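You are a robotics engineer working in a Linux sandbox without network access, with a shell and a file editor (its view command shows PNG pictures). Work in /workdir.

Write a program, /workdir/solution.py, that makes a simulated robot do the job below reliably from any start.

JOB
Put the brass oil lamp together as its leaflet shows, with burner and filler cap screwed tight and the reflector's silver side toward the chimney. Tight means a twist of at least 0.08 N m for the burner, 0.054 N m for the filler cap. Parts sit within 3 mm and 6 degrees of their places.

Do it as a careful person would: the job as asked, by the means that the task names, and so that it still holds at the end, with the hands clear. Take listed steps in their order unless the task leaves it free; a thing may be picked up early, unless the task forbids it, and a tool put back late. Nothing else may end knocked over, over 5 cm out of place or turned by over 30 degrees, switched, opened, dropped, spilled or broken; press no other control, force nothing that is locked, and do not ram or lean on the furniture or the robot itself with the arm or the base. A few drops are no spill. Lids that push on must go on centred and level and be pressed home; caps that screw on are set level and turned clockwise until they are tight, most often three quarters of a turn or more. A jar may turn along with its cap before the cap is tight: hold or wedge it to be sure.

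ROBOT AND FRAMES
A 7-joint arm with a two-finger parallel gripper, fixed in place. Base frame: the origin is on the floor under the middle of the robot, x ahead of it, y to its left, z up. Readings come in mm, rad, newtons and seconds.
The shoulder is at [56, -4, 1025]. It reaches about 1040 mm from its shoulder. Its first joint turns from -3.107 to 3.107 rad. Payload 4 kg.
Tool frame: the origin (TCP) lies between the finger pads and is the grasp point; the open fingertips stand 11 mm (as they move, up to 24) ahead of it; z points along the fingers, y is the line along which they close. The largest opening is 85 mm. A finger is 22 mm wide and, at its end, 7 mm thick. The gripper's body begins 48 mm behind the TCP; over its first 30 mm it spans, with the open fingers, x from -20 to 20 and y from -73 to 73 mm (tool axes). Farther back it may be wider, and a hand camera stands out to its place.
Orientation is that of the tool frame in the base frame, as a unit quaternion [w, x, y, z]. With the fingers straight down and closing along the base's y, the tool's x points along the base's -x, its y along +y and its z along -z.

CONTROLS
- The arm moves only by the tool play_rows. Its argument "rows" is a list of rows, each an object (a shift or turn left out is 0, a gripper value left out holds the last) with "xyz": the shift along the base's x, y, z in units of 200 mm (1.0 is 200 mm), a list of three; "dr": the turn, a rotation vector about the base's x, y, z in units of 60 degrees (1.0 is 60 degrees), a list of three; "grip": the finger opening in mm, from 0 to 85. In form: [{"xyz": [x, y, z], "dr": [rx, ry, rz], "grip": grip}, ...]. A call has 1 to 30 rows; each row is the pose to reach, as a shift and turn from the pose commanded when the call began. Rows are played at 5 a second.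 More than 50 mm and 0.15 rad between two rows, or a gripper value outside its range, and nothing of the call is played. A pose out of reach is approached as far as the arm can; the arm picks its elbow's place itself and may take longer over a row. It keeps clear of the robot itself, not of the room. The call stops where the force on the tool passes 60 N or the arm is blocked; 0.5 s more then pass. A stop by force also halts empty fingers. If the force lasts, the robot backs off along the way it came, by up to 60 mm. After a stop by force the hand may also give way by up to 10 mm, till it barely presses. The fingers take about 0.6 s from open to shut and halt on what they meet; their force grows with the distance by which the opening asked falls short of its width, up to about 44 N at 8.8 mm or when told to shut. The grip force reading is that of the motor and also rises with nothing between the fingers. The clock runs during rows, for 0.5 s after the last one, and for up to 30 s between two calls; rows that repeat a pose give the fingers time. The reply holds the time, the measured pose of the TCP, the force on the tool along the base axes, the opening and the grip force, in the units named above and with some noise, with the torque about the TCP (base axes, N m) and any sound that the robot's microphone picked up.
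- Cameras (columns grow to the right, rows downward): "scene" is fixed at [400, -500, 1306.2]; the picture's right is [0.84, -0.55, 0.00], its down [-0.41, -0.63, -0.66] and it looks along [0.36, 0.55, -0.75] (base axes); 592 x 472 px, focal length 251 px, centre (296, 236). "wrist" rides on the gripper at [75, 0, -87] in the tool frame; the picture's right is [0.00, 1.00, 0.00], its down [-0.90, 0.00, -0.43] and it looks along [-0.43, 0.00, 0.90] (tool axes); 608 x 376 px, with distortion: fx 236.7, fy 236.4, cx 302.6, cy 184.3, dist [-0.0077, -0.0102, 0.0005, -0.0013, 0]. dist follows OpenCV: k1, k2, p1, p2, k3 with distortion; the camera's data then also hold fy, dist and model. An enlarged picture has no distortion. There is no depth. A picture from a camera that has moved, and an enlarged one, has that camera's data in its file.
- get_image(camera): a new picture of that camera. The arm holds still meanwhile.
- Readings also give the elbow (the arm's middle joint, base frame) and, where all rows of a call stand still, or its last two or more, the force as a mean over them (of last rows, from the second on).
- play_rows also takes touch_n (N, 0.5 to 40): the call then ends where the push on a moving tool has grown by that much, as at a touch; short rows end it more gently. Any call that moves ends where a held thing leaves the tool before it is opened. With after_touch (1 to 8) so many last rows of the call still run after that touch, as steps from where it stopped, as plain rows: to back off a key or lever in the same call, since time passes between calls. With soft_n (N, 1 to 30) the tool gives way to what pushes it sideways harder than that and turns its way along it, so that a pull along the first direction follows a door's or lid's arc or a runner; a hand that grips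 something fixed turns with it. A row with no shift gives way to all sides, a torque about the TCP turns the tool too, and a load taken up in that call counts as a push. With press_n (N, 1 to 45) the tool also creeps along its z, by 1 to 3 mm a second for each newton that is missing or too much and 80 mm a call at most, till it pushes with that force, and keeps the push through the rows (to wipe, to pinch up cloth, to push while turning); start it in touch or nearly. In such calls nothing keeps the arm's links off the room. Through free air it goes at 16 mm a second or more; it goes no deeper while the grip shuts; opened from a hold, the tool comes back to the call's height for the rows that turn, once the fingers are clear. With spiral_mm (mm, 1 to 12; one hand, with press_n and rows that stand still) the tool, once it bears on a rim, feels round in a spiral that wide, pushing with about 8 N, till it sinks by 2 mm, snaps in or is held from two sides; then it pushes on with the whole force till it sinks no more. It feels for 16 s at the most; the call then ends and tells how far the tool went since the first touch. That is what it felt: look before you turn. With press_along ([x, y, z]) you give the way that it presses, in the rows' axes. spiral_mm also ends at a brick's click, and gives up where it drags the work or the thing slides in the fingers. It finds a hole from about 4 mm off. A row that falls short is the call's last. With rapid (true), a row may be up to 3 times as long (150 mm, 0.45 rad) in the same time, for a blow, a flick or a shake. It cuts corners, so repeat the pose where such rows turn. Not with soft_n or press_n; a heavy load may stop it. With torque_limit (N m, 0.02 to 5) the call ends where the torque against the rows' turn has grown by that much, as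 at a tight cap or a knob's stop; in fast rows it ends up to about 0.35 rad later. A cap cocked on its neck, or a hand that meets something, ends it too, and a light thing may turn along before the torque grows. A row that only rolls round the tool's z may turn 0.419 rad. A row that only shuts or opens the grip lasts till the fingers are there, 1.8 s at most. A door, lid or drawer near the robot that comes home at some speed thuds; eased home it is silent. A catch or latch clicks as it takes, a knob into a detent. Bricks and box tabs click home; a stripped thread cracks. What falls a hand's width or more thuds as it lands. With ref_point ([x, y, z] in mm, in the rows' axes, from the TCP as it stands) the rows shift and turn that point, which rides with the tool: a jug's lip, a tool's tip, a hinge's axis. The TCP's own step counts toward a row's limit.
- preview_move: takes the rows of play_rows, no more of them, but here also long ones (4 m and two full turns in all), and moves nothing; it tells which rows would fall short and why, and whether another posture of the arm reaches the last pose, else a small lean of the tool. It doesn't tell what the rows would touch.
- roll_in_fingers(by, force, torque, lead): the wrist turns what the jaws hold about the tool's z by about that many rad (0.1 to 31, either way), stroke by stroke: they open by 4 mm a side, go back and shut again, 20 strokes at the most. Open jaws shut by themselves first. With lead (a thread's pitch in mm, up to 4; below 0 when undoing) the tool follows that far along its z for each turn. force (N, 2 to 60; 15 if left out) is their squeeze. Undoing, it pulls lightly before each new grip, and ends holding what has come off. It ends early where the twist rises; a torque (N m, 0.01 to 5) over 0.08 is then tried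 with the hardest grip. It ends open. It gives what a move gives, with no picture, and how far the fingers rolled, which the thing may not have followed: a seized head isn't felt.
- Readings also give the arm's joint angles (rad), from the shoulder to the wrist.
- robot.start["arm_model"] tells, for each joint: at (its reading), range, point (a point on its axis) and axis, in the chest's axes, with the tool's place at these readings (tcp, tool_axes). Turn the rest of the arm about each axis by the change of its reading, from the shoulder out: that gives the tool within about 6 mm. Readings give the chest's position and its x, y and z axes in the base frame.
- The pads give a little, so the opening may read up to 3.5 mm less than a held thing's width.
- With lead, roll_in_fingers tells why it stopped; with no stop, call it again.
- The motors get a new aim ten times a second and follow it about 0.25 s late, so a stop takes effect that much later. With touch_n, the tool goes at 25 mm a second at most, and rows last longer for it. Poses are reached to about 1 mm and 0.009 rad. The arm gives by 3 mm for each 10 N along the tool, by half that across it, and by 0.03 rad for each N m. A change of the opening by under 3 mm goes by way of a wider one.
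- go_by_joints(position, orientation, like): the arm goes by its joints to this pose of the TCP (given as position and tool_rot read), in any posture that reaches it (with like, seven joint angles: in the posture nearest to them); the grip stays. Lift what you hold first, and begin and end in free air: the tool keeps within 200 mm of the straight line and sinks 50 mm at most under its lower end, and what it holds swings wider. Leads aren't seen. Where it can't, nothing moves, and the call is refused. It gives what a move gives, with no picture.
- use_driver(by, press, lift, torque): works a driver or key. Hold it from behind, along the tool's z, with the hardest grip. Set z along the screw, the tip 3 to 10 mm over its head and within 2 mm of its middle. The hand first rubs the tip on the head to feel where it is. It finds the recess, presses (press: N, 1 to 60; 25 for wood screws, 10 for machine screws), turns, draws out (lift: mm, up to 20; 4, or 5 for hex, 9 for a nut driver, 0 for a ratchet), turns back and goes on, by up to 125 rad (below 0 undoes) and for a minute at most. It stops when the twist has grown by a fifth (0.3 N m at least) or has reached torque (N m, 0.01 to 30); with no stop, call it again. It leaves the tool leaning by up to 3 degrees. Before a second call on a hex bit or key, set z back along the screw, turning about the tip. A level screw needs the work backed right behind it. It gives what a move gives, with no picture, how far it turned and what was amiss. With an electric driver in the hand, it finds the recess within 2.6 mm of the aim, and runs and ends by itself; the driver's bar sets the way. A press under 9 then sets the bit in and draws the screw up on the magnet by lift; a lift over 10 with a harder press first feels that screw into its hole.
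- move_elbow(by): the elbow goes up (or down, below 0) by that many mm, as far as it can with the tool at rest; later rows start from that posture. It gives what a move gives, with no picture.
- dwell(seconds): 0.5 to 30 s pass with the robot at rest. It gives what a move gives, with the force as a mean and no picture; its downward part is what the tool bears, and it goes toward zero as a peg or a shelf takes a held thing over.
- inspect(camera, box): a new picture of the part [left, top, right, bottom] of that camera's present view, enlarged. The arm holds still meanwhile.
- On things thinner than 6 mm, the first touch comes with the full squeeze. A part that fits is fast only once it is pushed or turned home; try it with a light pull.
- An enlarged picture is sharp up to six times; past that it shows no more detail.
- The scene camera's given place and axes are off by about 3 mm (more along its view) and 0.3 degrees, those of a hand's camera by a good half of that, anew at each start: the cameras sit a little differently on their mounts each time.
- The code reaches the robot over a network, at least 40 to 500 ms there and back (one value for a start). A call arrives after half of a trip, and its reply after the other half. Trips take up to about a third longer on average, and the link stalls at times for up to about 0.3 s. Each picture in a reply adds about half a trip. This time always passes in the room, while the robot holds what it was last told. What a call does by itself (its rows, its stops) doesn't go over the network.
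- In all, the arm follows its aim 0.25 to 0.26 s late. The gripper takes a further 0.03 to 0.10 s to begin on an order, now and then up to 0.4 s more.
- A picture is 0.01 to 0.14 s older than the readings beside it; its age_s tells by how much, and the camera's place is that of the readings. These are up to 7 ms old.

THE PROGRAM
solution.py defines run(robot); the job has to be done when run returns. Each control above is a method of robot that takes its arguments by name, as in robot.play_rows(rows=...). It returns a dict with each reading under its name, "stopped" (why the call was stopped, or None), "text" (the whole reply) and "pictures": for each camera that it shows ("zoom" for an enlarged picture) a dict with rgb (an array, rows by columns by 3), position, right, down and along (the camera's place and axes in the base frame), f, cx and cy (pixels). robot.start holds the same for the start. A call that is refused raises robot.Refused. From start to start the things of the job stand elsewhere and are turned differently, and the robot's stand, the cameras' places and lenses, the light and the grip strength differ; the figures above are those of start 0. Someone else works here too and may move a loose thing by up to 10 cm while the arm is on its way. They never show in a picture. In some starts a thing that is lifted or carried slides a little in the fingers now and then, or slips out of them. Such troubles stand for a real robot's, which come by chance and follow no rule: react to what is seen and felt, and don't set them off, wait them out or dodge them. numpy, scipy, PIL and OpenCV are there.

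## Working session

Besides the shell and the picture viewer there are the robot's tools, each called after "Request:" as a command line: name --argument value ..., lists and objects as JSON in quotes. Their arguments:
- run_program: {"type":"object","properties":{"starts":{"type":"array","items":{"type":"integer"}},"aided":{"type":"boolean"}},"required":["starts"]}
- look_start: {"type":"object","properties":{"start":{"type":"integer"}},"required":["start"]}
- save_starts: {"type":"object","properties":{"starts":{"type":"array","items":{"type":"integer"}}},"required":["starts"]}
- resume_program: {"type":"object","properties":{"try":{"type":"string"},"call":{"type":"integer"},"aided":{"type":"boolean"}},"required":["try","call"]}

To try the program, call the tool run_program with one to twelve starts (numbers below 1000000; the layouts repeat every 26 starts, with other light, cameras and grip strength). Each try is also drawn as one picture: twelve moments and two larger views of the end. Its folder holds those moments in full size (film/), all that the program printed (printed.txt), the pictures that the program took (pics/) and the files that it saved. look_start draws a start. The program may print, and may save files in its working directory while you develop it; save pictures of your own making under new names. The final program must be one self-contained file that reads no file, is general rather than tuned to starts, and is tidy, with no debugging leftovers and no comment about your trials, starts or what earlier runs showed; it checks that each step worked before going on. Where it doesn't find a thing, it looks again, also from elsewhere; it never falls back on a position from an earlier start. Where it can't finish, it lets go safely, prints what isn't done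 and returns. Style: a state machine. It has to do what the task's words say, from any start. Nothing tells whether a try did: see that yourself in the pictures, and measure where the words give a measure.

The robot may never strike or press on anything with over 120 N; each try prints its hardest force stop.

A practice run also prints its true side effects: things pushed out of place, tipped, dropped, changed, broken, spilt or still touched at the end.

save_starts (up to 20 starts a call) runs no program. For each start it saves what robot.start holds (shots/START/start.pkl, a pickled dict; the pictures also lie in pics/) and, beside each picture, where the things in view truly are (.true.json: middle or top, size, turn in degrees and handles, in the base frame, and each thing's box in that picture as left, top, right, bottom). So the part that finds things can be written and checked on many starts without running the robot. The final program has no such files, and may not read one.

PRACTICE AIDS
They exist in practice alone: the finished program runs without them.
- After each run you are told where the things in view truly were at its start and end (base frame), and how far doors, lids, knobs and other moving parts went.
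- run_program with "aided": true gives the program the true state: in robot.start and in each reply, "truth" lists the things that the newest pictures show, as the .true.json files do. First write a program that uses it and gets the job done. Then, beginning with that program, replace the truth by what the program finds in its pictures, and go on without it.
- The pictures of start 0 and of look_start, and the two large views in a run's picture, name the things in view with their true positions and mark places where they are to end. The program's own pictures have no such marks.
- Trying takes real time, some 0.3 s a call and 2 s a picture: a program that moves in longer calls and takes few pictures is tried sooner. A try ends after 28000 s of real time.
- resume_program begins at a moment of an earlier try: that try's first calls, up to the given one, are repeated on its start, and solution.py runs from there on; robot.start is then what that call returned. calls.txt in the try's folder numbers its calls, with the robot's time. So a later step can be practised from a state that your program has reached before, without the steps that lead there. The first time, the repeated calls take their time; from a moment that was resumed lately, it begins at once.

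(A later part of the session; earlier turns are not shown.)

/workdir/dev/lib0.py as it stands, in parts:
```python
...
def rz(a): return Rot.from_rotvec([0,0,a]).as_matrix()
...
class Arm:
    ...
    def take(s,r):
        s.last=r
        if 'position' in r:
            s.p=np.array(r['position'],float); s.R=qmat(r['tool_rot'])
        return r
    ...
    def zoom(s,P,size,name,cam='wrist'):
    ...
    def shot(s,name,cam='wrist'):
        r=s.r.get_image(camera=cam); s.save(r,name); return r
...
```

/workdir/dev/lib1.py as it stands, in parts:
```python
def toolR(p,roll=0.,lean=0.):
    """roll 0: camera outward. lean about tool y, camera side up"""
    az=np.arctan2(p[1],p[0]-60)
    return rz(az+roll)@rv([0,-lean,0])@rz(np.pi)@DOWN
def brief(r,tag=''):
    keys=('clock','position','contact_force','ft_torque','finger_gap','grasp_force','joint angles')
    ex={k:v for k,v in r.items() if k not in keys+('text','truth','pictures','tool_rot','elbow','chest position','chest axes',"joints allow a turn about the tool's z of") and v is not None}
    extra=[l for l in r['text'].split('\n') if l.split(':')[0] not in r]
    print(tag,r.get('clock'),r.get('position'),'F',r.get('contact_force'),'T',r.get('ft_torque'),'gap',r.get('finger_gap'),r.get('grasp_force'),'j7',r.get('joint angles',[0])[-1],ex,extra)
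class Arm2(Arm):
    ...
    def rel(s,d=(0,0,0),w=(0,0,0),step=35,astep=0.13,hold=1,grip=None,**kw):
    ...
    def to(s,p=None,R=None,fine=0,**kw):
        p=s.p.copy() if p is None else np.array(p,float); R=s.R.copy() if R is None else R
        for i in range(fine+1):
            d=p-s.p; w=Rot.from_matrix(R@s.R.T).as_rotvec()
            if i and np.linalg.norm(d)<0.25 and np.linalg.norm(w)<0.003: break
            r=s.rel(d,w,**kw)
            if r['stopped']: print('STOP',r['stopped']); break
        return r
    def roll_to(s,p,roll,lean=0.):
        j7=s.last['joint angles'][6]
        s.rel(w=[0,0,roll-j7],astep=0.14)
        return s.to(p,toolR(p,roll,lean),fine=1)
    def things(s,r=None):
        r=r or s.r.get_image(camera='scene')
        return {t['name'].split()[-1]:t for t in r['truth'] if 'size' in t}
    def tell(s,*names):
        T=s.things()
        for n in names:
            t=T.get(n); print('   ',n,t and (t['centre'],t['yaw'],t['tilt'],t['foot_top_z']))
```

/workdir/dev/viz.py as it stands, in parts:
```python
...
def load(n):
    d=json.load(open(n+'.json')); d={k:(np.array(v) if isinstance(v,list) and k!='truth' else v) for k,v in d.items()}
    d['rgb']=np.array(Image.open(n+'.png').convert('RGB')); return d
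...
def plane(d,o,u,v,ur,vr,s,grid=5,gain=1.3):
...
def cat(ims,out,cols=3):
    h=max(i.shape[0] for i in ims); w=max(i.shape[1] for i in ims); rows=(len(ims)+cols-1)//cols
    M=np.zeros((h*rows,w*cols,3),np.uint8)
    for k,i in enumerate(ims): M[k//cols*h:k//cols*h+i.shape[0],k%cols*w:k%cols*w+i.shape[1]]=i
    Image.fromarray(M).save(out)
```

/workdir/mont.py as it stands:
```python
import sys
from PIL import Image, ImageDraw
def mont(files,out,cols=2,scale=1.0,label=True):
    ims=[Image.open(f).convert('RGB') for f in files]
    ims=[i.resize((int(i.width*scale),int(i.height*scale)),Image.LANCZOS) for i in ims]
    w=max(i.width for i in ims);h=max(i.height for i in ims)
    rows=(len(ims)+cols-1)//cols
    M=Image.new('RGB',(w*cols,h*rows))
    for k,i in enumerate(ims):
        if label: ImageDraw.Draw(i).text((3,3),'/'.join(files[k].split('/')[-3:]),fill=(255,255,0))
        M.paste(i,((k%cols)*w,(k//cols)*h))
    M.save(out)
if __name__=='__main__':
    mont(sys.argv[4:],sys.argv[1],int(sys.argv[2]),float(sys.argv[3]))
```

```bash
cd /workdir; head -24 runs/007_start0/printed.txt | cut -c1-260; python3 mont.py m.png 3 1 runs/007_start0/{hand,hand2,held}.png
```

```text
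 8.6 [520.7, -249.4, 1049.9] F [-0.1, 0.5, -0.6] T [0.01, 0.0, 0.02] gap 85.2 0.0 j7 -0.216 {} []
 11.6 [520.6, -249.9, 1050.4] F [-0.3, 0.6, -0.4] T [-0.03, -0.01, 0.02] gap 85.2 0.1 j7 0.087 {} []
[-0.382, 0.529, 0.22, 1.14, -0.113, 1.489, 0.087]
 17.0 [499.5, -250.3, 775.4] F [0.6, 0.1, 0.2] T [0.02, 0.0, 0.0] gap 85.2 0.1 j7 0.157 {} []
touch 85 23.7 [499.4, -250.5, 751.0] F [0.3, -1.2, -0.5] T [-0.02, -0.03, 0.06] gap 85.2 0.3 j7 0.162 {'stopped': "stopped in row 19: the force on the tool changed by as much as was asked; the commanded pose now lies on the row's line, as far along as the tool
touch 55 29.8 [499.3, -250.4, 759.9] F [-0.6, 0.2, -0.1] T [-0.02, 0.01, -0.03] gap 54.9 0.1 j7 0.159 {'stopped': "stopped in row 11: the force on the tool changed by as much as was asked; the commanded pose now lies on the row's line, as far along as the tool
touch 25 35.7 [500.6, -248.6, 763.8] F [0.2, -0.7, 0.8] T [-0.02, 0.0, -0.01] gap 25.0 0.0 j7 0.154 {'stopped': "stopped in row 10: the force on the tool changed by as much as was asked; the commanded pose now lies on the row's line, as far along as the tool g
touch 0 41.5 [500.5, -251.2, 764.1] F [0.1, 0.5, 0.9] T [0.04, -0.01, -0.03] gap 0.0 32.9 j7 0.157 {'stopped': "stopped in row 10: the force on the tool changed by as much as was asked; the commanded pose now lies on the row's line, as far along as the tool go
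 51.4 [663.2, -371.0, 820.2] F [-0.9, 0.0, 43.5] T [2.16, 0.45, 0.08] gap 44.8 0.1 j7 -0.887 {} []
STOP stopped in row 2: the force on the tool passed its limit at 92 N (the readings are from after the stop); the commanded pose is now the measured one
 52.6 [661.7, -369.8, 818.3] F [1.8, -0.1, -0.8] T [0.05, 0.17, 0.05] gap 44.8 0.0 j7 -0.892 {'stopped': 'stopped in row 2: the force on the tool passed its limit at 92 N (the readings are from after the stop); the commanded pose is now the measured one', 'sto
grip 54.6 [668.2, -373.7, 821.2] F [-0.6, -0.6, 4.2] T [0.26, 0.07, 0.02] gap 0.0 35.1 j7 -0.885 {'mean force': [-0.24, -0.19, 4.68], 'stops so far': '1, the hardest at 92 N'} []
lift 55.7 [663.0, -369.7, 819.8] F [-0.2, 0.8, 27.0] T [1.24, 0.36, 0.05] gap 0.0 34.9 j7 -0.86 {'stops so far': '1, the hardest at 92 N'} []
    cap ([661.0, -370.0, 747.0], -9.0, 0, [740.0, 755.0])
[ 636.57868062 -137.65463005  777.        ]
 74.5 [636.6, -137.8, 834.7] F [0.1, 0.7, -0.7] T [0.0, -0.02, 0.02] gap 0.0 35.4 j7 -2.965 {'stops so far': '1, the hardest at 92 N'} []
touch 77.4 [636.5, -138.2, 827.9] F [-0.2, 0.0, 0.7] T [0.0, 0.0, 0.02] gap 0.0 35.6 j7 -2.964 {'stopped': "stopped in row 8: the force on the tool changed by as much as was asked; the commanded pose now lies on the row's line, as far along as the tool got", '
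    cap ([661.0, -370.0, 747.0], -9.0, 0, [740.0, 755.0])
    base ([659.0, -172.0, 777.0], -73.0, 0, [740.0, 814.0])
turn 78.9 [636.9, -138.4, 827.9] F [-1.1, -0.8, 6.0] T [0.01, 0.05, -0.01] gap 0.0 33.7 j7 -3.07 {'out of reach, approached as far as the arm can': 'row 2 (row 2: joint 7 at its end (1 is at the shoulder); short by 0.0 mm and 0.07 rad)', 'stops so far': '1, th
    cap ([661.0, -370.0, 747.0], -9.0, 0, [740.0, 755.0])
    base ([659.0, -172.0, 777.0], -73.0, 0, [740.0, 814.0])
turn 80.3 [637.0, -137.9, 827.9] F [-1.2, -0.1, 5.5] T [0.01, 0.03, -0.01] gap 0.0 34.0 j7 -3.061 {'out of reach, approached as far as the arm can': 'row 1 (row 1: joint 7 at its end (1 is at the shoulder); short by 0.0 mm and 0.087 rad)', 'stops so far': '1, 
    cap ([661.0, -370.0, 747.0], -9.0, 0, [740.0, 755.0])
```

View /workdir/m.png

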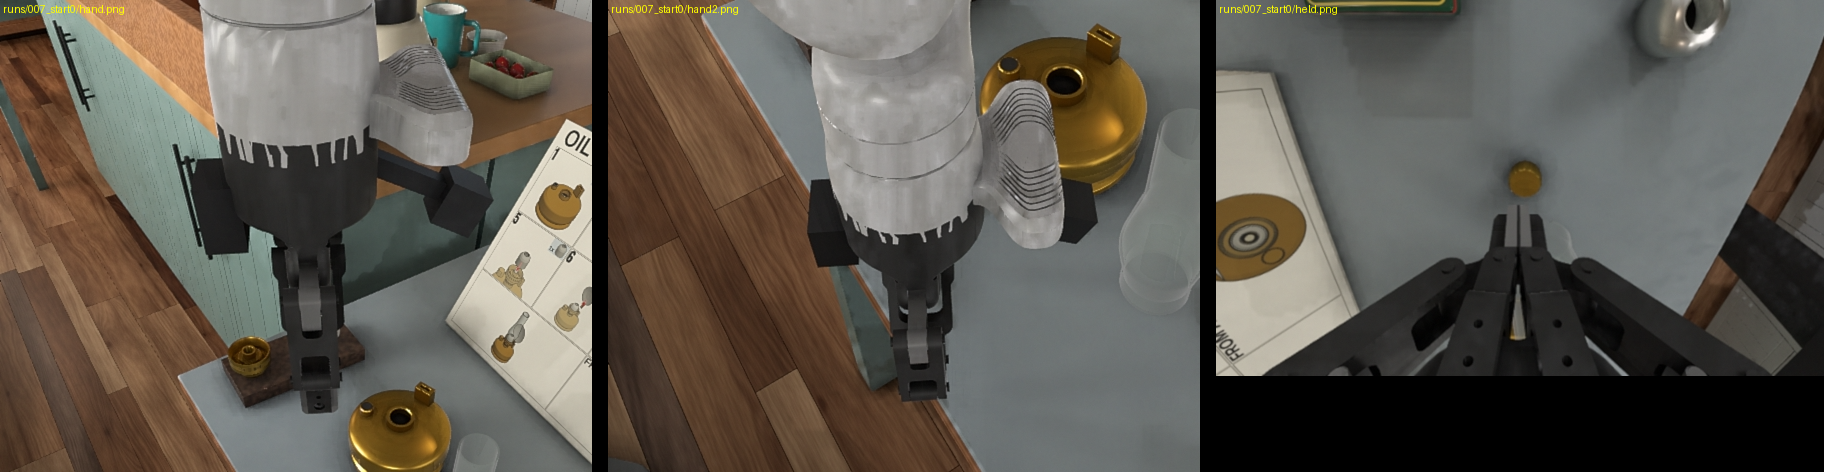

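```bash
cd /workdir; cat > dev/e4.py <<'E'
def run(robot):
    a=Arm2(robot)
    q=robot.start['pictures']['scene']; c=q['position']
    p=np.array([600,0,1080.])
    brief(a.roll_to(p,0))
    v=p+[-30,-40,70]-c; v/=np.linalg.norm(v)
    z=np.array([0,0,-1.]); z-=v*(z@v); z/=np.linalg.norm(z)
    R=np.stack([np.cross(-v,z),-v,z],1)
    brief(a.to(p,R,fine=1))
    for g in (85,25):
        a.rel(grip=g,hold=3); a.zoom(a.p-a.R[:,2]*80,260,f'hy{g}','scene')
    a.rel(w=z*np.pi/2)
    for g in (85,55,25,0):
        brief(a.rel(grip=g,hold=3)); a.zoom(a.p-a.R[:,2]*80,260,f'hx{g}','scene')
    a.to(p,toolR(p,-0.8)); brief(a.last)
    brief(a.rel(w=[0,0,3.46],astep=0.14)); print(a.last['joint angles'])
    brief(a.rel(w=[0,0,-5],astep=0.14)); print(a.last['joint angles'])
    brief(a.rel(w=[0,0,5],astep=0.4)); print(a.last['joint angles'])
    brief(a.rel(w=[0,0,1],astep=0.1)); print(a.last['joint angles'])
E
cat dev/lib0.py dev/lib1.py dev/e4.py > solution.py; sed -n 28,40p runs/007_start0/calls.txt
```

```text
28 55.7 s play_rows
29 56.0 s get_image
30 56.3 s get_image
31 56.9 s inspect
32 62.1 s play_rows
33 63.0 s play_rows
34 69.0 s play_rows
35 70.2 s play_rows
36 72.2 s play_rows
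37 73.3 s play_rows
38 74.5 s play_rows
39 74.8 s inspect
40 77.4 s play_rows
```

Request:
run_program --starts '[0]'

```text
start 0: the program ran to its end; ended at 55 s after 24 calls; force stops 0; side effects: none; picture: runs/008_start0/film.png
truly, at the start (base frame, mm): lamp base middle [659.0, -172.0, 777.0], turned -73.0 degrees; round wick middle [630.0, 26.0, 767.0], turned -94.0 degrees; flame dome middle [583.0, -472.0, 757.0], turned 56.0 degrees; round reflector middle [680.0, 23.0, 803.0], turned -94.0 degrees; glass chimney middle [641.0, -304.0, 822.0], turned -102.0 degrees; filler cap middle [661.0, -370.0, 747.0], turned -9.0 degrees; burner middle [565.0, 30.0, 775.0], turned -94.0 degrees; lamp parts block middle [625.0, 27.0, 751.0], turned -94.0 degrees
truly, at the end (base frame, mm): lamp base middle [659.0, -172.0, 777.0], turned -73.0 degrees; round wick middle [630.0, 26.0, 767.0], turned -94.0 degrees; flame dome middle [583.0, -472.0, 757.0], turned 56.0 degrees; round reflector middle [680.0, 23.0, 803.0], turned -94.0 degrees; glass chimney middle [641.0, -304.0, 822.0], turned -102.0 degrees; filler cap middle [661.0, -370.0, 747.0], turned -9.0 degrees; burner middle [565.0, 30.0, 775.0], turned -94.0 degrees; lamp parts block middle [625.0, 27.0, 751.0], turned -94.0 degrees
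 7.8 [600.6, 0.8, 1080.3] F [-0.1, 0.5, -0.6] T [0.01, 0.0, 0.02] gap 85.2 0.0 j7 -0.243 {} []
 10.7 [598.6, -0.2, 1078.8] F [-0.3, 0.3, 0.6] T [-0.02, -0.05, 0.02] gap 85.2 0.1 j7 -0.621 {} []
 20.8 [599.2, 0.2, 1079.8] F [-0.7, 1.3, -0.8] T [-0.05, 0.01, 0.01] gap 85.1 0.0 j7 -2.087 {'mean force': [0.06, 0.05, -0.04]} []
 23.0 [599.2, 0.2, 1079.8] F [0.3, -0.1, -0.6] T [0.02, -0.01, 0.01] gap 55.2 0.1 j7 -2.087 {'mean force': [0.11, -0.08, 0.07]} []
 25.4 [599.2, 0.2, 1079.8] F [0.6, -1.0, -0.3] T [-0.04, 0.02, -0.02] gap 25.3 0.0 j7 -2.087 {'mean force': [-0.15, 0.15, 0.15]} []
 27.7 [599.2, 0.2, 1079.8] F [-0.4, 0.0, -0.5] T [0.02, -0.03, 0.01] gap 0.1 32.8 j7 -2.087 {'mean force': [-0.06, 0.03, -0.14]} []
 31.0 [600.8, -0.6, 1080.5] F [0.6, 0.4, 0.4] T [-0.01, -0.01, -0.02] gap 0.1 32.7 j7 -0.977 {} []
 36.9 [600.1, -0.4, 1079.2] F [0.2, -0.5, -0.3] T [-0.01, 0.01, -0.03] gap 0.1 33.2 j7 2.204 {} []
[-0.456, 0.815, -1.253, 0.955, 0.784, 1.78, 2.204]
 46.0 [600.1, -1.1, 1079.1] F [-0.3, 0.2, 0.2] T [-0.01, -0.04, 0.0] gap 0.1 32.9 j7 -2.4 {} []
[-0.093, 0.572, -0.185, 0.979, 0.101, 1.593, -2.4]
 51.6 [600.0, -1.4, 1080.1] F [0.3, -0.2, -0.3] T [0.01, 0.02, 0.01] gap 0.1 33.0 j7 2.189 {} []
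[-0.456, 0.829, -1.29, 0.949, 0.819, 1.801, 2.189]
 54.6 [599.1, -1.1, 1078.6] F [-0.6, 0.9, -0.4] T [0.0, 0.01, 0.0] gap 0.1 32.9 j7 3.06 {} []
[-0.475, 0.979, -1.653, 0.96, 1.101, 1.951, 3.06]
```

```bash
cd /workdir; python3 - <<'E'
import sys; sys.path.insert(0,'dev')
from viz import *
r='runs/008_start0/'
ims=[]
for n,ax in (('hy85',0),('hy25',0),('hx85',1),('hx55',1),('hx25',1),('hx0',1)):
    d=load(r+n); R=d['R']
    ims.append(plane(d,d['tcp'],R[:,ax],-R[:,2],(-100,120) if ax==0 else (-100,100),(-30,210),2.8,10,gain=2.2))
cat(ims,'m.png')
E
sed -n 20,30p runs/007_start0/calls.txt
```

```text
20 41.5 s play_rows
21 42.7 s play_rows
22 44.8 s play_rows
23 47.9 s play_rows
24 50.3 s play_rows
25 51.4 s play_rows
26 52.6 s play_rows
27 54.6 s play_rows
28 55.7 s play_rows
29 56.0 s get_image
30 56.3 s get_image
```

View /workdir/m.png

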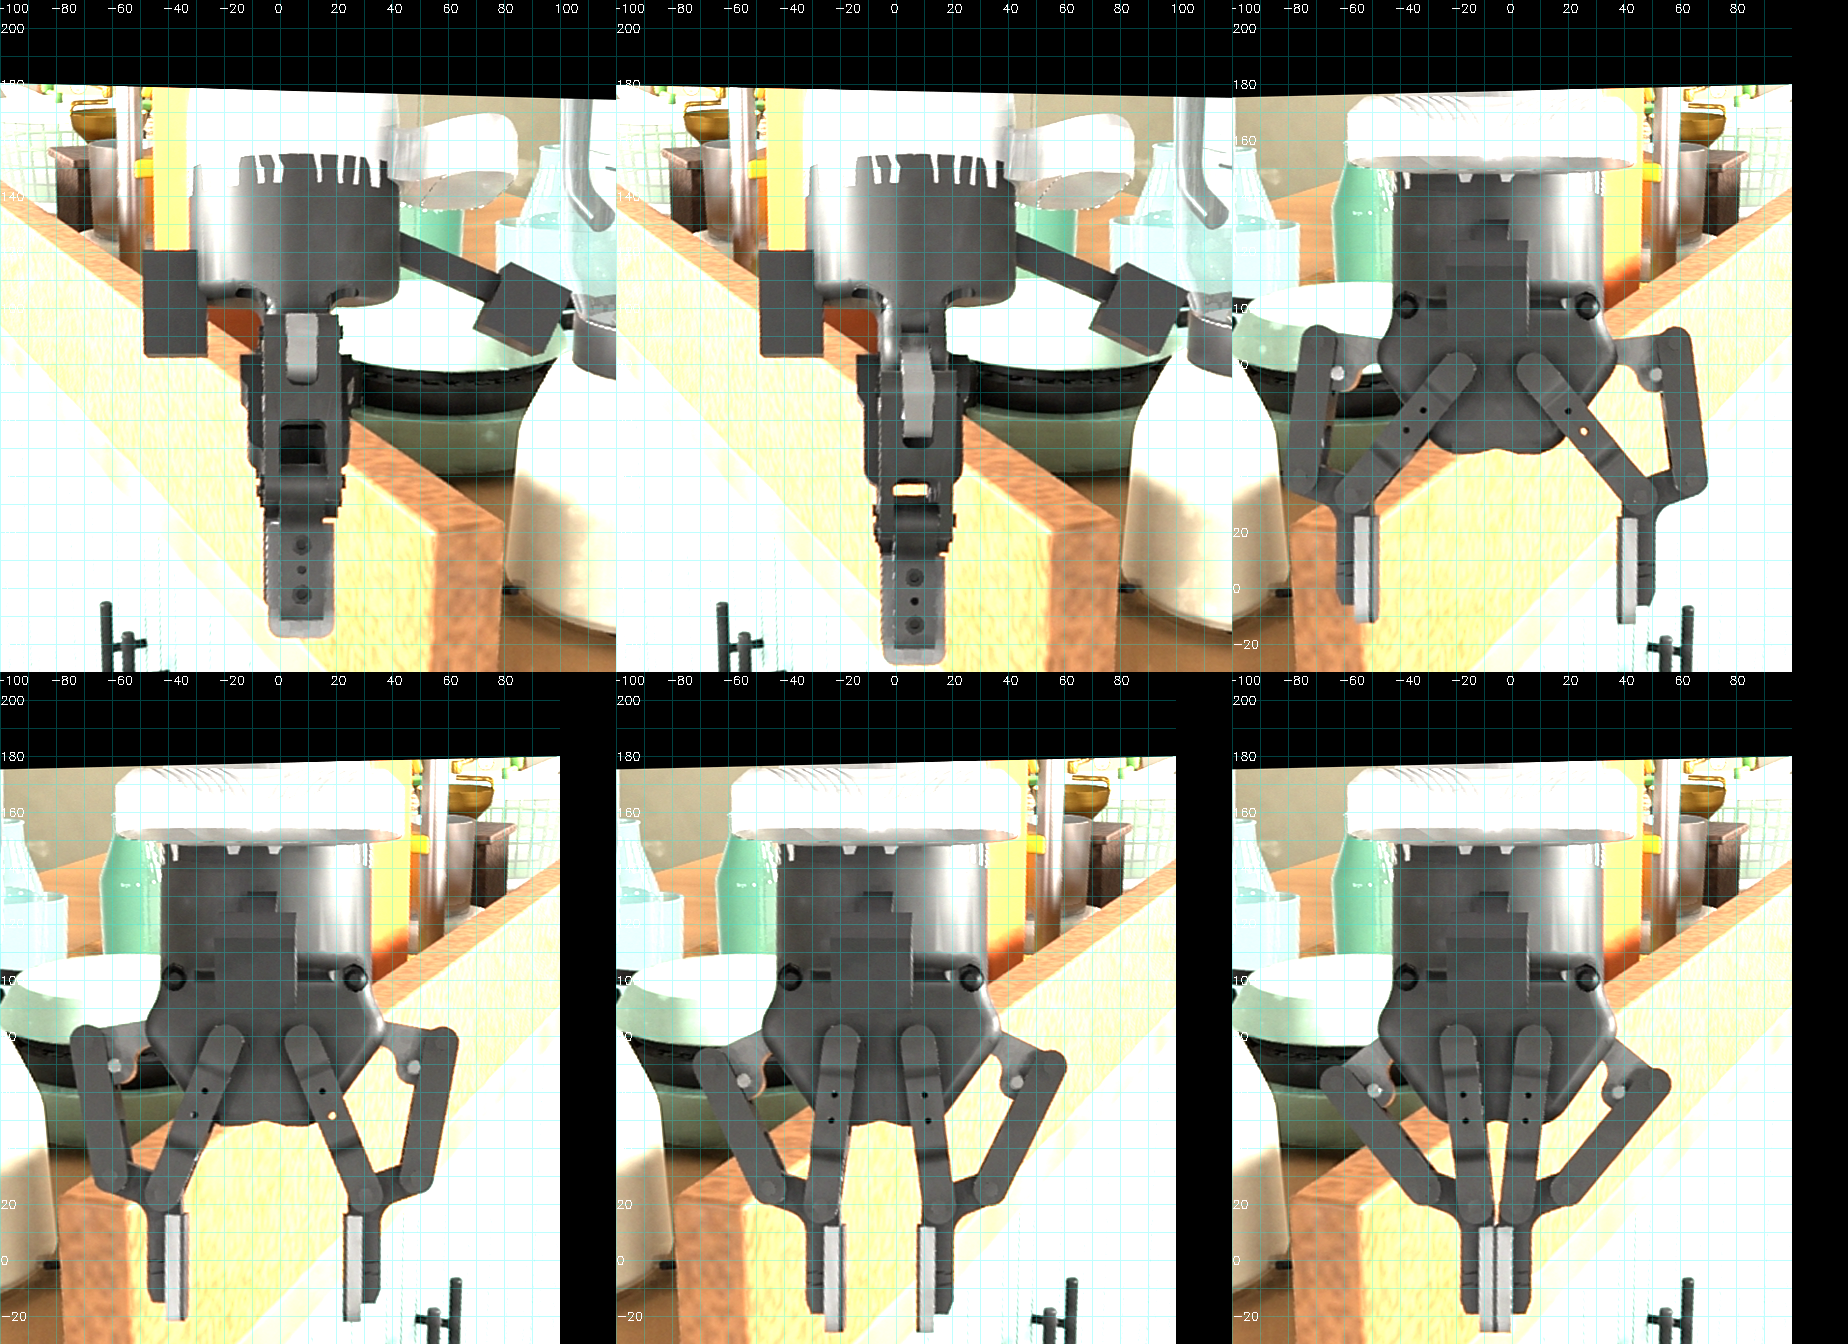

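```bash
cd /workdir; cat > dev/e5.py <<'E'
def run(robot):
    a=Arm2(robot); T=a.things(robot.start)
    B=np.array(T['base']['centre']); by=np.radians(T['base']['yaw'])
    c=np.array(T['cap']['centre'],float)
    a.grip=45
    brief(a.roll_to([c[0],c[1],1000],1.5)); R=toolR(c,1.5)
    brief(a.to([c[0],c[1],800],R,fine=1));brief(a.to([c[0],c[1],766],R,fine=2))
    brief(a.rel(grip=0,hold=3),'grip')
    brief(a.to([c[0],c[1],800]),'lift'); a.tell('cap')
    a.shot('held'); a.zoom(a.p-[0,0,15],50,'heldz')
    a.to([c[0],c[1],860])
    F=B+rz(by)@[-39.4,-11.4,0]; print(F)
    a.to([F[0],F[1],860],toolR(F,2.6))
    brief(a.to([F[0],F[1],834],toolR(F,2.6),fine=2)); a.zoom(a.p-[0,0,25],70,'over')
    brief(a.rel([0,0,-20],step=1,touch_n=3),'touch'); a.tell('cap','base')
    for i in range(10):
        brief(a.rel(w=[0,0,-0.52],astep=0.1,press_n=6,torque_limit=0.08),'turn'); a.tell('cap','base')
        if a.last['stopped']: break
    a.zoom(a.p-[0,0,25],70,'done')
E
cat dev/lib0.py dev/lib1.py dev/e5.py > solution.py
```

```text
(no output)
```

Request:
run_program --starts '[5]' --aided true

```text
start 5: the program ran to its end; ended at 50 s after 42 calls; force stops 0; side effects: oil lamp filler is still touched; picture: runs/009_start5/film.png
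truly, at the start (base frame, mm): lamp base middle [535.0, 57.0, 777.0], turned 126.0 degrees; round wick middle [521.0, 211.0, 767.0], turned -83.0 degrees; flame dome middle [534.0, -190.0, 757.0], turned -2.0 degrees; round reflector middle [571.0, 217.0, 803.0], turned -83.0 degrees; glass chimney middle [648.0, -125.0, 822.0], turned 131.0 degrees; filler cap middle [528.0, -65.0, 747.0], turned -64.0 degrees; burner middle [441.0, -136.0, 762.0], turned 93.0 degrees; lamp parts block middle [516.0, 210.0, 751.0], turned -83.0 degrees; oil lamp leaflet middle [845.0, -11.0, 873.0], turned -101.0 degrees
truly, at the end (base frame, mm): lamp base middle [535.0, 57.0, 777.0], turned 125.0 degrees; round wick middle [521.0, 211.0, 767.0], turned -83.0 degrees; flame dome middle [534.0, -190.0, 757.0], turned -2.0 degrees; round reflector middle [571.0, 217.0, 803.0], turned -83.0 degrees; glass chimney middle [648.0, -125.0, 822.0], turned 131.0 degrees; filler cap middle [568.0, 31.0, 805.0], turned 71.0 degrees; burner middle [441.0, -136.0, 762.0], turned 93.0 degrees; lamp parts block middle [516.0, 210.0, 751.0], turned -83.0 degrees; oil lamp leaflet middle [845.0, -11.0, 873.0], turned -101.0 degrees; painted rose tin middle [640.0, -295.0, 751.0], turned 0.0 degrees; brown mailer left inner wall middle [530.0, -394.0, 741.0], turned to -0.0 degrees (shut 90.0, open 0.0)
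truly, parts that move: brown mailer left inner wall turns from 90 (shut) to 0 (open) degrees: -0 at the start, -0 to -0 on the way, -0 at the end; brown mailer left wall top turns from 90 (shut) to 0 (open) degrees: -0 at the start, -0 to -0 on the way, -0 at the end; brown mailer left outer wall turns from 90 (shut) to 0 (open) degrees: -0 at the start, -0 to -0 on the way, -0 at the end; brown mailer left front ear turns from 90 (shut) to 0 (open) degrees: -0 at the start, -0 to -0 on the way, -0 at the end; brown mailer left back ear turns from 90 (shut) to 0 (open) degrees: 0 at the start, 0 to 0 on the way, 0 at the end; brown mailer left lid wing turns from 90 (shut) to 0 (open) degrees: 0 at the start, 0 to 0 on the way, 0 at the end
 now lies on the row's line, as far along as the tool got", 'stopped in row 10': "the force on the tool changed by as much as was asked; the commanded pose now lies on the row's line, as far along as the tool got"} []
    cap ([568.0, 31.0, 806.0], 10.0, 0, [799.0, 814.0])
    base ([535.0, 57.0, 777.0], 125.0, 0, [740.0, 814.0])
turn 28.8 [568.0, 31.2, 825.2] F [-1.0, -1.1, 6.0] T [-0.03, 0.04, 0.01] gap 23.9 35.3 j7 1.749 {} []
    cap ([568.0, 31.0, 806.0], -20.0, 0, [798.0, 813.0])
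    base ([535.0, 57.0, 777.0], 125.0, 0, [740.0, 814.0])
turn 31.1 [568.1, 31.3, 825.0] F [0.0, 0.8, 6.5] T [0.0, 0.08, 0.01] gap 23.9 35.4 j7 1.328 {} []
    cap ([568.0, 31.0, 806.0], -50.0, 0, [798.0, 813.0])
    base ([535.0, 57.0, 777.0], 125.0, 0, [740.0, 814.0])
turn 33.4 [568.3, 31.3, 824.9] F [0.3, -0.7, 6.9] T [-0.02, 0.08, 0.0] gap 23.9 34.8 j7 0.902 {} []
    cap ([568.0, 31.0, 806.0], -80.0, 0, [798.0, 813.0])
    base ([535.0, 57.0, 777.0], 125.0, 0, [740.0, 814.0])
turn 35.7 [568.4, 31.4, 824.9] F [-0.1, -0.9, 7.8] T [-0.03, 0.06, 0.0] gap 23.9 34.7 j7 0.489 {} []
    cap ([568.0, 31.0, 806.0], -110.0, 0, [798.0, 813.0])
    base ([535.0, 57.0, 777.0], 125.0, 0, [740.0, 814.0])
turn 38.0 [568.5, 31.1, 824.7] F [0.1, -0.3, 7.3] T [-0.07, 0.09, 0.0] gap 23.9 34.5 j7 0.072 {} []
    cap ([568.0, 31.0, 805.0], -140.0, 0, [798.0, 813.0])
    base ([535.0, 57.0, 777.0], 125.0, 0, [740.0, 814.0])
turn 40.3 [568.6, 30.9, 824.5] F [0.5, -0.7, 4.1] T [0.0, -0.08, -0.03] gap 23.9 35.0 j7 -0.347 {} []
    cap ([568.0, 31.0, 805.0], -170.0, 0, [798.0, 813.0])
    base ([535.0, 57.0, 777.0], 125.0, 0, [740.0, 814.0])
turn 42.6 [568.4, 30.6, 824.0] F [-1.0, -0.8, 7.4] T [-0.02, -0.03, 0.0] gap 23.7 34.8 j7 -0.768 {} []
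    cap ([568.0, 31.0, 805.0], 161.0, 0, [798.0, 813.0])
    base ([535.0, 57.0, 777.0], 125.0, 0, [740.0, 814.0])
turn 44.9 [568.2, 30.5, 823.8] F [-0.7, -1.9, 5.3] T [-0.04, 0.05, 0.04] gap 23.7 34.7 j7 -1.196 {} []
    cap ([568.0, 31.0, 805.0], 130.0, 0, [798.0, 813.0])
    base ([535.0, 57.0, 777.0], 125.0, 0, [740.0, 814.0])
turn 47.2 [567.9, 30.5, 823.6] F [-0.2, -1.6, 5.9] T [-0.01, 0.02, -0.03] gap 23.7 34.8 j7 -1.623 {} []
    cap ([568.0, 31.0, 805.0], 101.0, 0, [797.0, 812.0])
    base ([535.0, 57.0, 777.0], 125.0, 0, [740.0, 814.0])
turn 49.5 [567.7, 30.7, 823.6] F [-0.7, -2.1, 3.7] T [-0.08, -0.07, 0.0] gap 23.7 34.9 j7 -2.061 {} []
    cap ([568.0, 31.0, 805.0], 71.0, 0, [797.0, 812.0])
    base ([535.0, 57.0, 777.0], 125.0, 0, [740.0, 814.0])
```

```bash
cd /workdir; d=$(ls -d runs/* | tail -1); cut -c1-330 $d/printed.txt; python3 mont.py m.png 2 1 $d/{held,heldz,over,done}.png
```

```text
 5.7 [528.7, -64.3, 1000.0] F [-0.6, 0.0, -1.0] T [-0.04, 0.0, 0.01] gap 45.2 0.0 j7 1.377 {} []
 9.1 [527.4, -65.2, 799.7] F [0.3, 0.5, 0.0] T [0.02, -0.02, 0.02] gap 45.2 0.1 j7 1.297 {} []
 12.3 [527.7, -66.0, 766.7] F [0.9, 0.6, 0.1] T [-0.03, -0.01, -0.01] gap 45.2 0.1 j7 1.292 {} []
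grip 14.2 [527.9, -64.8, 766.8] F [-0.2, 0.2, -0.3] T [-0.01, -0.02, 0.04] gap 23.9 34.6 j7 1.29 {'mean force': [0.03, -0.1, 0.16]} []
lift 15.2 [527.8, -66.3, 799.7] F [-0.1, 0.1, -0.1] T [0.01, 0.02, 0.01] gap 23.9 34.5 j7 1.306 {} []
    cap ([528.0, -66.0, 780.0], -64.0, 0, [773.0, 788.0])
[567.38153268  31.8254823  777.        ]
 23.5 [568.0, 31.3, 833.7] F [0.5, -0.6, -0.2] T [-0.02, -0.02, 0.0] gap 23.9 35.5 j7 2.187 {} []
touch 26.5 [567.8, 31.0, 825.3] F [1.4, -0.1, -0.6] T [-0.08, 0.05, 0.04] gap 23.9 34.8 j7 2.18 {'stopped': "stopped in row 10: the force on the tool changed by as much as was asked; the commanded pose now lies on the row's line, as far along as the tool got", 'stopped in row 10': "the force on the tool changed by as much as was
    cap ([568.0, 31.0, 806.0], 10.0, 0, [799.0, 814.0])
    base ([535.0, 57.0, 777.0], 125.0, 0, [740.0, 814.0])
turn 28.8 [568.0, 31.2, 825.2] F [-1.0, -1.1, 6.0] T [-0.03, 0.04, 0.01] gap 23.9 35.3 j7 1.749 {} []
    cap ([568.0, 31.0, 806.0], -20.0, 0, [798.0, 813.0])
    base ([535.0, 57.0, 777.0], 125.0, 0, [740.0, 814.0])
turn 31.1 [568.1, 31.3, 825.0] F [0.0, 0.8, 6.5] T [0.0, 0.08, 0.01] gap 23.9 35.4 j7 1.328 {} []
    cap ([568.0, 31.0, 806.0], -50.0, 0, [798.0, 813.0])
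    base ([535.0, 57.0, 777.0], 125.0, 0, [740.0, 814.0])
turn 33.4 [568.3, 31.3, 824.9] F [0.3, -0.7, 6.9] T [-0.02, 0.08, 0.0] gap 23.9 34.8 j7 0.902 {} []
    cap ([568.0, 31.0, 806.0], -80.0, 0, [798.0, 813.0])
    base ([535.0, 57.0, 777.0], 125.0, 0, [740.0, 814.0])
turn 35.7 [568.4, 31.4, 824.9] F [-0.1, -0.9, 7.8] T [-0.03, 0.06, 0.0] gap 23.9 34.7 j7 0.489 {} []
    cap ([568.0, 31.0, 806.0], -110.0, 0, [798.0, 813.0])
    base ([535.0, 57.0, 777.0], 125.0, 0, [740.0, 814.0])
turn 38.0 [568.5, 31.1, 824.7] F [0.1, -0.3, 7.3] T [-0.07, 0.09, 0.0] gap 23.9 34.5 j7 0.072 {} []
    cap ([568.0, 31.0, 805.0], -140.0, 0, [798.0, 813.0])
    base ([535.0, 57.0, 777.0], 125.0, 0, [740.0, 814.0])
turn 40.3 [568.6, 30.9, 824.5] F [0.5, -0.7, 4.1] T [0.0, -0.08, -0.03] gap 23.9 35.0 j7 -0.347 {} []
    cap ([568.0, 31.0, 805.0], -170.0, 0, [798.0, 813.0])
    base ([535.0, 57.0, 777.0], 125.0, 0, [740.0, 814.0])
turn 42.6 [568.4, 30.6, 824.0] F [-1.0, -0.8, 7.4] T [-0.02, -0.03, 0.0] gap 23.7 34.8 j7 -0.768 {} []
    cap ([568.0, 31.0, 805.0], 161.0, 0, [798.0, 813.0])
    base ([535.0, 57.0, 777.0], 125.0, 0, [740.0, 814.0])
turn 44.9 [568.2, 30.5, 823.8] F [-0.7, -1.9, 5.3] T [-0.04, 0.05, 0.04] gap 23.7 34.7 j7 -1.196 {} []
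    cap ([568.0, 31.0, 805.0], 130.0, 0, [798.0, 813.0])
    base ([535.0, 57.0, 777.0], 125.0, 0, [740.0, 814.0])
turn 47.2 [567.9, 30.5, 823.6] F [-0.2, -1.6, 5.9] T [-0.01, 0.02, -0.03] gap 23.7 34.8 j7 -1.623 {} []
    cap ([568.0, 31.0, 805.0], 101.0, 0, [797.0, 812.0])
    base ([535.0, 57.0, 777.0], 125.0, 0, [740.0, 814.0])
turn 49.5 [567.7, 30.7, 823.6] F [-0.7, -2.1, 3.7] T [-0.08, -0.07, 0.0] gap 23.7 34.9 j7 -2.061 {} []
    cap ([568.0, 31.0, 805.0], 71.0, 0, [797.0, 812.0])
    base ([535.0, 57.0, 777.0], 125.0, 0, [740.0, 814.0])
```

View /workdir/m.png

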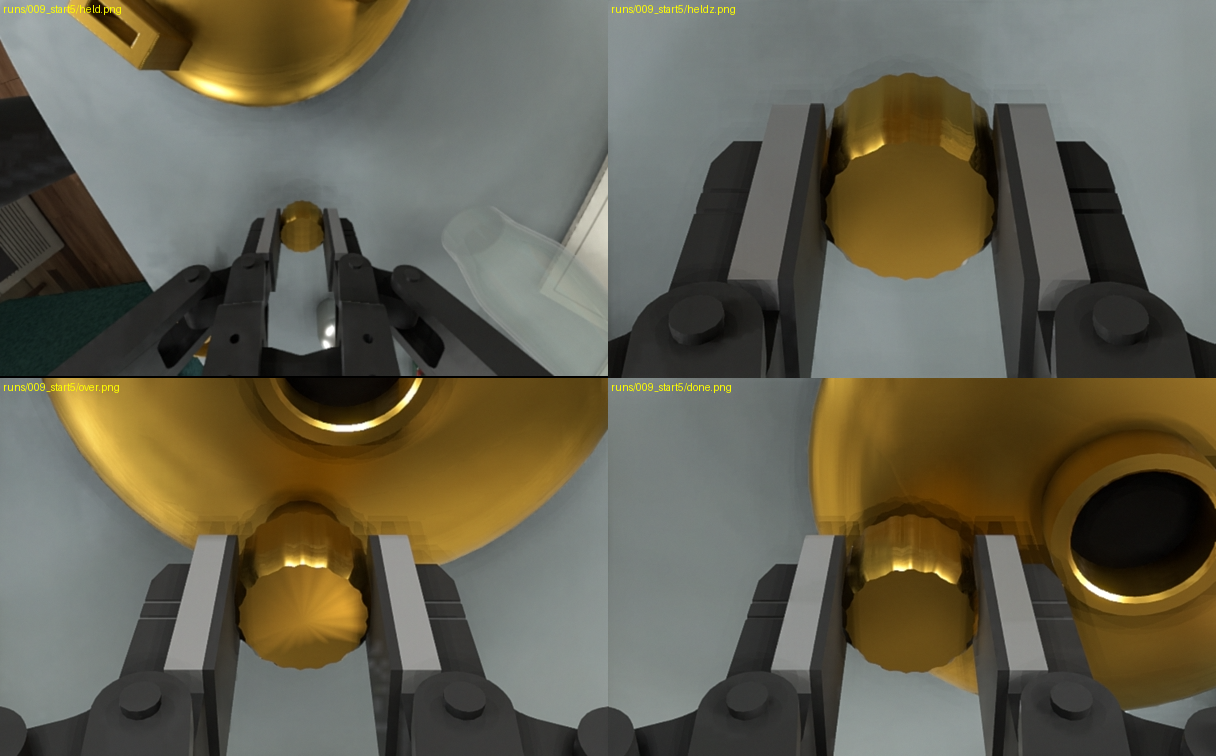

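```bash
cd /workdir; python3 - <<'E'
s=open('dev/lib1.py').read()
s=s.replace("""    extra=[l for""","""    ex={k:(v[:90] if isinstance(v,str) else v) for k,v in ex.items() if not k.startswith('stopped in')}
    extra=[l for""")
open('dev/lib1.py','w').write(s)
E
cat > dev/e6.py <<'E'
def run(robot):
    a=Arm2(robot); a.grip=0
    p=a.p.copy()
    brief(a.rel(grip=36,hold=1),'open'); a.rel([0,0,25]); a.rel(w=[0,0,4.6],astep=.4); R=a.R
    brief(a.to(p+[0,0,1],toolR(p,2.6),fine=1)); a.tell('cap')
    brief(a.rel(grip=0,hold=2),'grip')
    for i in range(14):
        brief(a.rel(w=[0,0,-0.35],astep=0.05,press_n=8,torque_limit=0.1),'turn'); a.tell('cap','base')
        if a.last['stopped']: break
    for i in range(3):
        for k in range(3): brief(a.take(robot.dwell(seconds=0.5)),'dwell')
        brief(a.rel(w=[0,0,-0.02],press_n=8),'more'); a.tell('cap','base')
    brief(a.rel(grip=36,hold=1),'open'); a.rel([0,0,60]); a.tell('cap','base')
    for d in ([.3,0,0],)*4+([-.3,0,0],)*4+([0,.3,0],)*4+([0,-.3,0],)*4+([0,0,0],)*2+([0,0,-.3],)*3+([0,0,.3],)*3+([0,5,0],[0,-5,0],[5,0,0],[-5,0,0],[0,0,5],[0,0,-5]):
        p=a.p.copy(); a.rel(d,hold=0); q=a.p.copy(); a.take(robot.dwell(seconds=0.5)); print(d,np.round(q-p,1),np.round(a.p-q,1))
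E
cat dev/lib0.py dev/lib1.py dev/e6.py > solution.py
```

```text
(no output)
```

Request:
resume_program --try "runs/009_start5" --call 39 --aided true

```text
start 5: the program ran to its end; ended at 171 s after 113 calls; force stops 0; side effects: none; picture: runs/010_start5/film.png
truly, at the start (base frame, mm): lamp base middle [535.0, 57.0, 777.0], turned 126.0 degrees; round wick middle [521.0, 211.0, 767.0], turned -83.0 degrees; flame dome middle [534.0, -190.0, 757.0], turned -2.0 degrees; round reflector middle [571.0, 217.0, 803.0], turned -83.0 degrees; glass chimney middle [648.0, -125.0, 822.0], turned 131.0 degrees; filler cap middle [528.0, -65.0, 747.0], turned -64.0 degrees; burner middle [441.0, -136.0, 762.0], turned 93.0 degrees; lamp parts block middle [516.0, 210.0, 751.0], turned -83.0 degrees; oil lamp leaflet middle [845.0, -11.0, 873.0], turned -101.0 degrees
truly, at the end (base frame, mm): lamp base middle [536.0, 57.0, 777.0], turned 126.0 degrees; round wick middle [521.0, 211.0, 767.0], turned -83.0 degrees; flame dome middle [534.0, -190.0, 757.0], turned -2.0 degrees; round reflector middle [571.0, 217.0, 803.0], turned -83.0 degrees; glass chimney middle [648.0, -125.0, 822.0], turned 131.0 degrees; filler cap middle [569.0, 31.0, 804.0], turned -179.0 degrees; burner middle [441.0, -136.0, 762.0], turned 93.0 degrees; lamp parts block middle [516.0, 210.0, 751.0], turned -83.0 degrees; oil lamp leaflet middle [845.0, -11.0, 873.0], turned -101.0 degrees; painted rose tin middle [640.0, -295.0, 751.0], turned 0.0 degrees; brown mailer left inner wall middle [530.0, -394.0, 741.0], turned to -0.0 degrees (shut 90.0, open 0.0)
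truly, parts that move: brown mailer left inner wall turns from 90 (shut) to 0 (open) degrees: -0 at the start, -0 to -0 on the way, -0 at the end; brown mailer left wall top turns from 90 (shut) to 0 (open) degrees: -0 at the start, -0 to -0 on the way, -0 at the end; brown mailer left outer wall turns from 90 (shut) to 0 (open) degrees: -0 at the start, -0 to -0 on the way, -0 at the end; brown mailer left front ear turns from 90 (shut) to 0 (open) degrees: -0 at the start, -0 to -0 on the way, -0 at the end; brown mailer left back ear turns from 90 (shut) to 0 (open) degrees: 0 at the start, 0 to 0 on the way, 0 at the end; brown mailer left lid wing turns from 90 (shut) to 0 (open) degrees: 0 at the start, 0 to 0 on the way, 0 at the end
05, 0.01] gap 24.5 35.0 j7 -2.225 {'mean force': [-3.04, 0.78, 9.0]} []
dwell 101.0 [569.3, 31.4, 822.4] F [-3.0, 1.0, 9.7] T [-0.03, 0.03, -0.06] gap 24.5 34.8 j7 -2.227 {'mean force': [-2.69, 0.94, 8.97]} []
more 102.0 [569.3, 31.4, 822.3] F [-3.3, 1.2, 9.1] T [-0.01, 0.06, 0.01] gap 24.5 34.7 j7 -2.239 {} []
    cap ([569.0, 31.0, 804.0], -178.0, 0, [796.0, 811.0])
    base ([536.0, 57.0, 777.0], 126.0, 0, [740.0, 814.0])
dwell 103.4 [569.3, 31.3, 822.4] F [-2.8, 0.6, 8.8] T [-0.04, 0.04, -0.02] gap 24.5 34.9 j7 -2.239 {'mean force': [-2.8, 1.03, 8.76]} []
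dwell 104.6 [569.2, 31.3, 822.4] F [-2.9, 1.2, 8.8] T [-0.03, 0.02, -0.01] gap 24.5 34.5 j7 -2.239 {'mean force': [-2.74, 0.85, 8.71]} []
dwell 105.7 [569.3, 31.3, 822.4] F [-2.9, 1.5, 8.4] T [-0.02, 0.02, -0.01] gap 24.5 34.5 j7 -2.239 {'mean force': [-2.76, 1.12, 8.66]} []
more 106.8 [569.3, 31.2, 822.3] F [-2.6, 0.4, 6.6] T [0.01, 0.07, 0.0] gap 24.5 34.9 j7 -2.258 {} []
    cap ([569.0, 31.0, 804.0], -179.0, 0, [796.0, 811.0])
    base ([536.0, 57.0, 777.0], 126.0, 0, [740.0, 814.0])
open 108.7 [569.4, 31.3, 823.2] F [0.5, -0.1, 1.5] T [0.08, 0.05, 0.01] gap 35.5 0.1 j7 -2.26 {'mean force': [0.32, -0.57, 1.13]} []
    cap ([569.0, 31.0, 804.0], -179.0, 0, [796.0, 811.0])
    base ([536.0, 57.0, 777.0], 126.0, 0, [740.0, 814.0])
[0.3, 0, 0] [-0.1  0.1 -0.4] [0.  0.  0.1]
[0.3, 0, 0] [ 0.9 -0.2  0.4] [ 0.1  0.  -0.1]
[0.3, 0, 0] [0.  0.  0.1] [0. 0. 0.]
[0.3, 0, 0] [0. 0. 0.] [0. 0. 0.]
[-0.3, 0, 0] [0. 0. 0.] [-0.1  0.   0. ]
[-0.3, 0, 0] [0.1 0.  0. ] [0. 0. 0.]
[-0.3, 0, 0] [0. 0. 0.] [0. 0. 0.]
[-0.3, 0, 0] [-1.1  0.2 -0.2] [-0.1  0.1  0.1]
[0, 0.3, 0] [ 0.   0.  -0.1] [0.  0.  0.1]
[0, 0.3, 0] [0.5 1.1 0.2] [ 0.  -0.1 -0.2]
[0, 0.3, 0] [0.  0.  0.1] [0. 0. 0.]
[0, 0.3, 0] [0. 0. 0.] [0. 0. 0.]
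[0, -0.3, 0] [0. 0. 0.] [0. 0. 0.]
[0, -0.3, 0] [0. 0. 0.] [0. 0. 0.]
[0, -0.3, 0] [ 0.5 -1.5  0. ] [0.  0.1 0. ]
[0, -0.3, 0] [0. 0. 0.] [0. 0. 0.]
[0, 0, 0] [0. 0. 0.] [0. 0. 0.]
[0, 0, 0] [0. 0. 0.] [0. 0. 0.]
[0, 0, -0.3] [0. 0. 0.] [0. 0. 0.]
[0, 0, -0.3] [0. 0. 0.] [0. 0. 0.]
[0, 0, -0.3] [-0.7  0.  -1.4] [-0.1  0.2  0.5]
[0, 0, 0.3] [ 0.   0.  -0.1] [0.  0.1 0.1]
[0, 0, 0.3] [ 0.  -0.1  0. ] [0. 0. 0.]
[0, 0, 0.3] [0.3 0.  0.8] [ 0.   0.  -0.1]
[0, 5, 0] [0.3 4.7 0.1] [0.  0.5 0.1]
[0, -5, 0] [-0.4 -5.   0.2] [0.  0.2 0.1]
[5, 0, 0] [ 5.1 -0.3 -0.9] [-0.2  0.1  0.5]
[-5, 0, 0] [-4.5  0.3 -0.3] [-0.1 -0.1  0.1]
[0, 0, 5] [-0.4 -0.1  5.4] [ 0.1  0.  -0.4]
[0, 0, -5] [ 0.3 -0.1 -4.9] [-0.2  0.   0. ]
```

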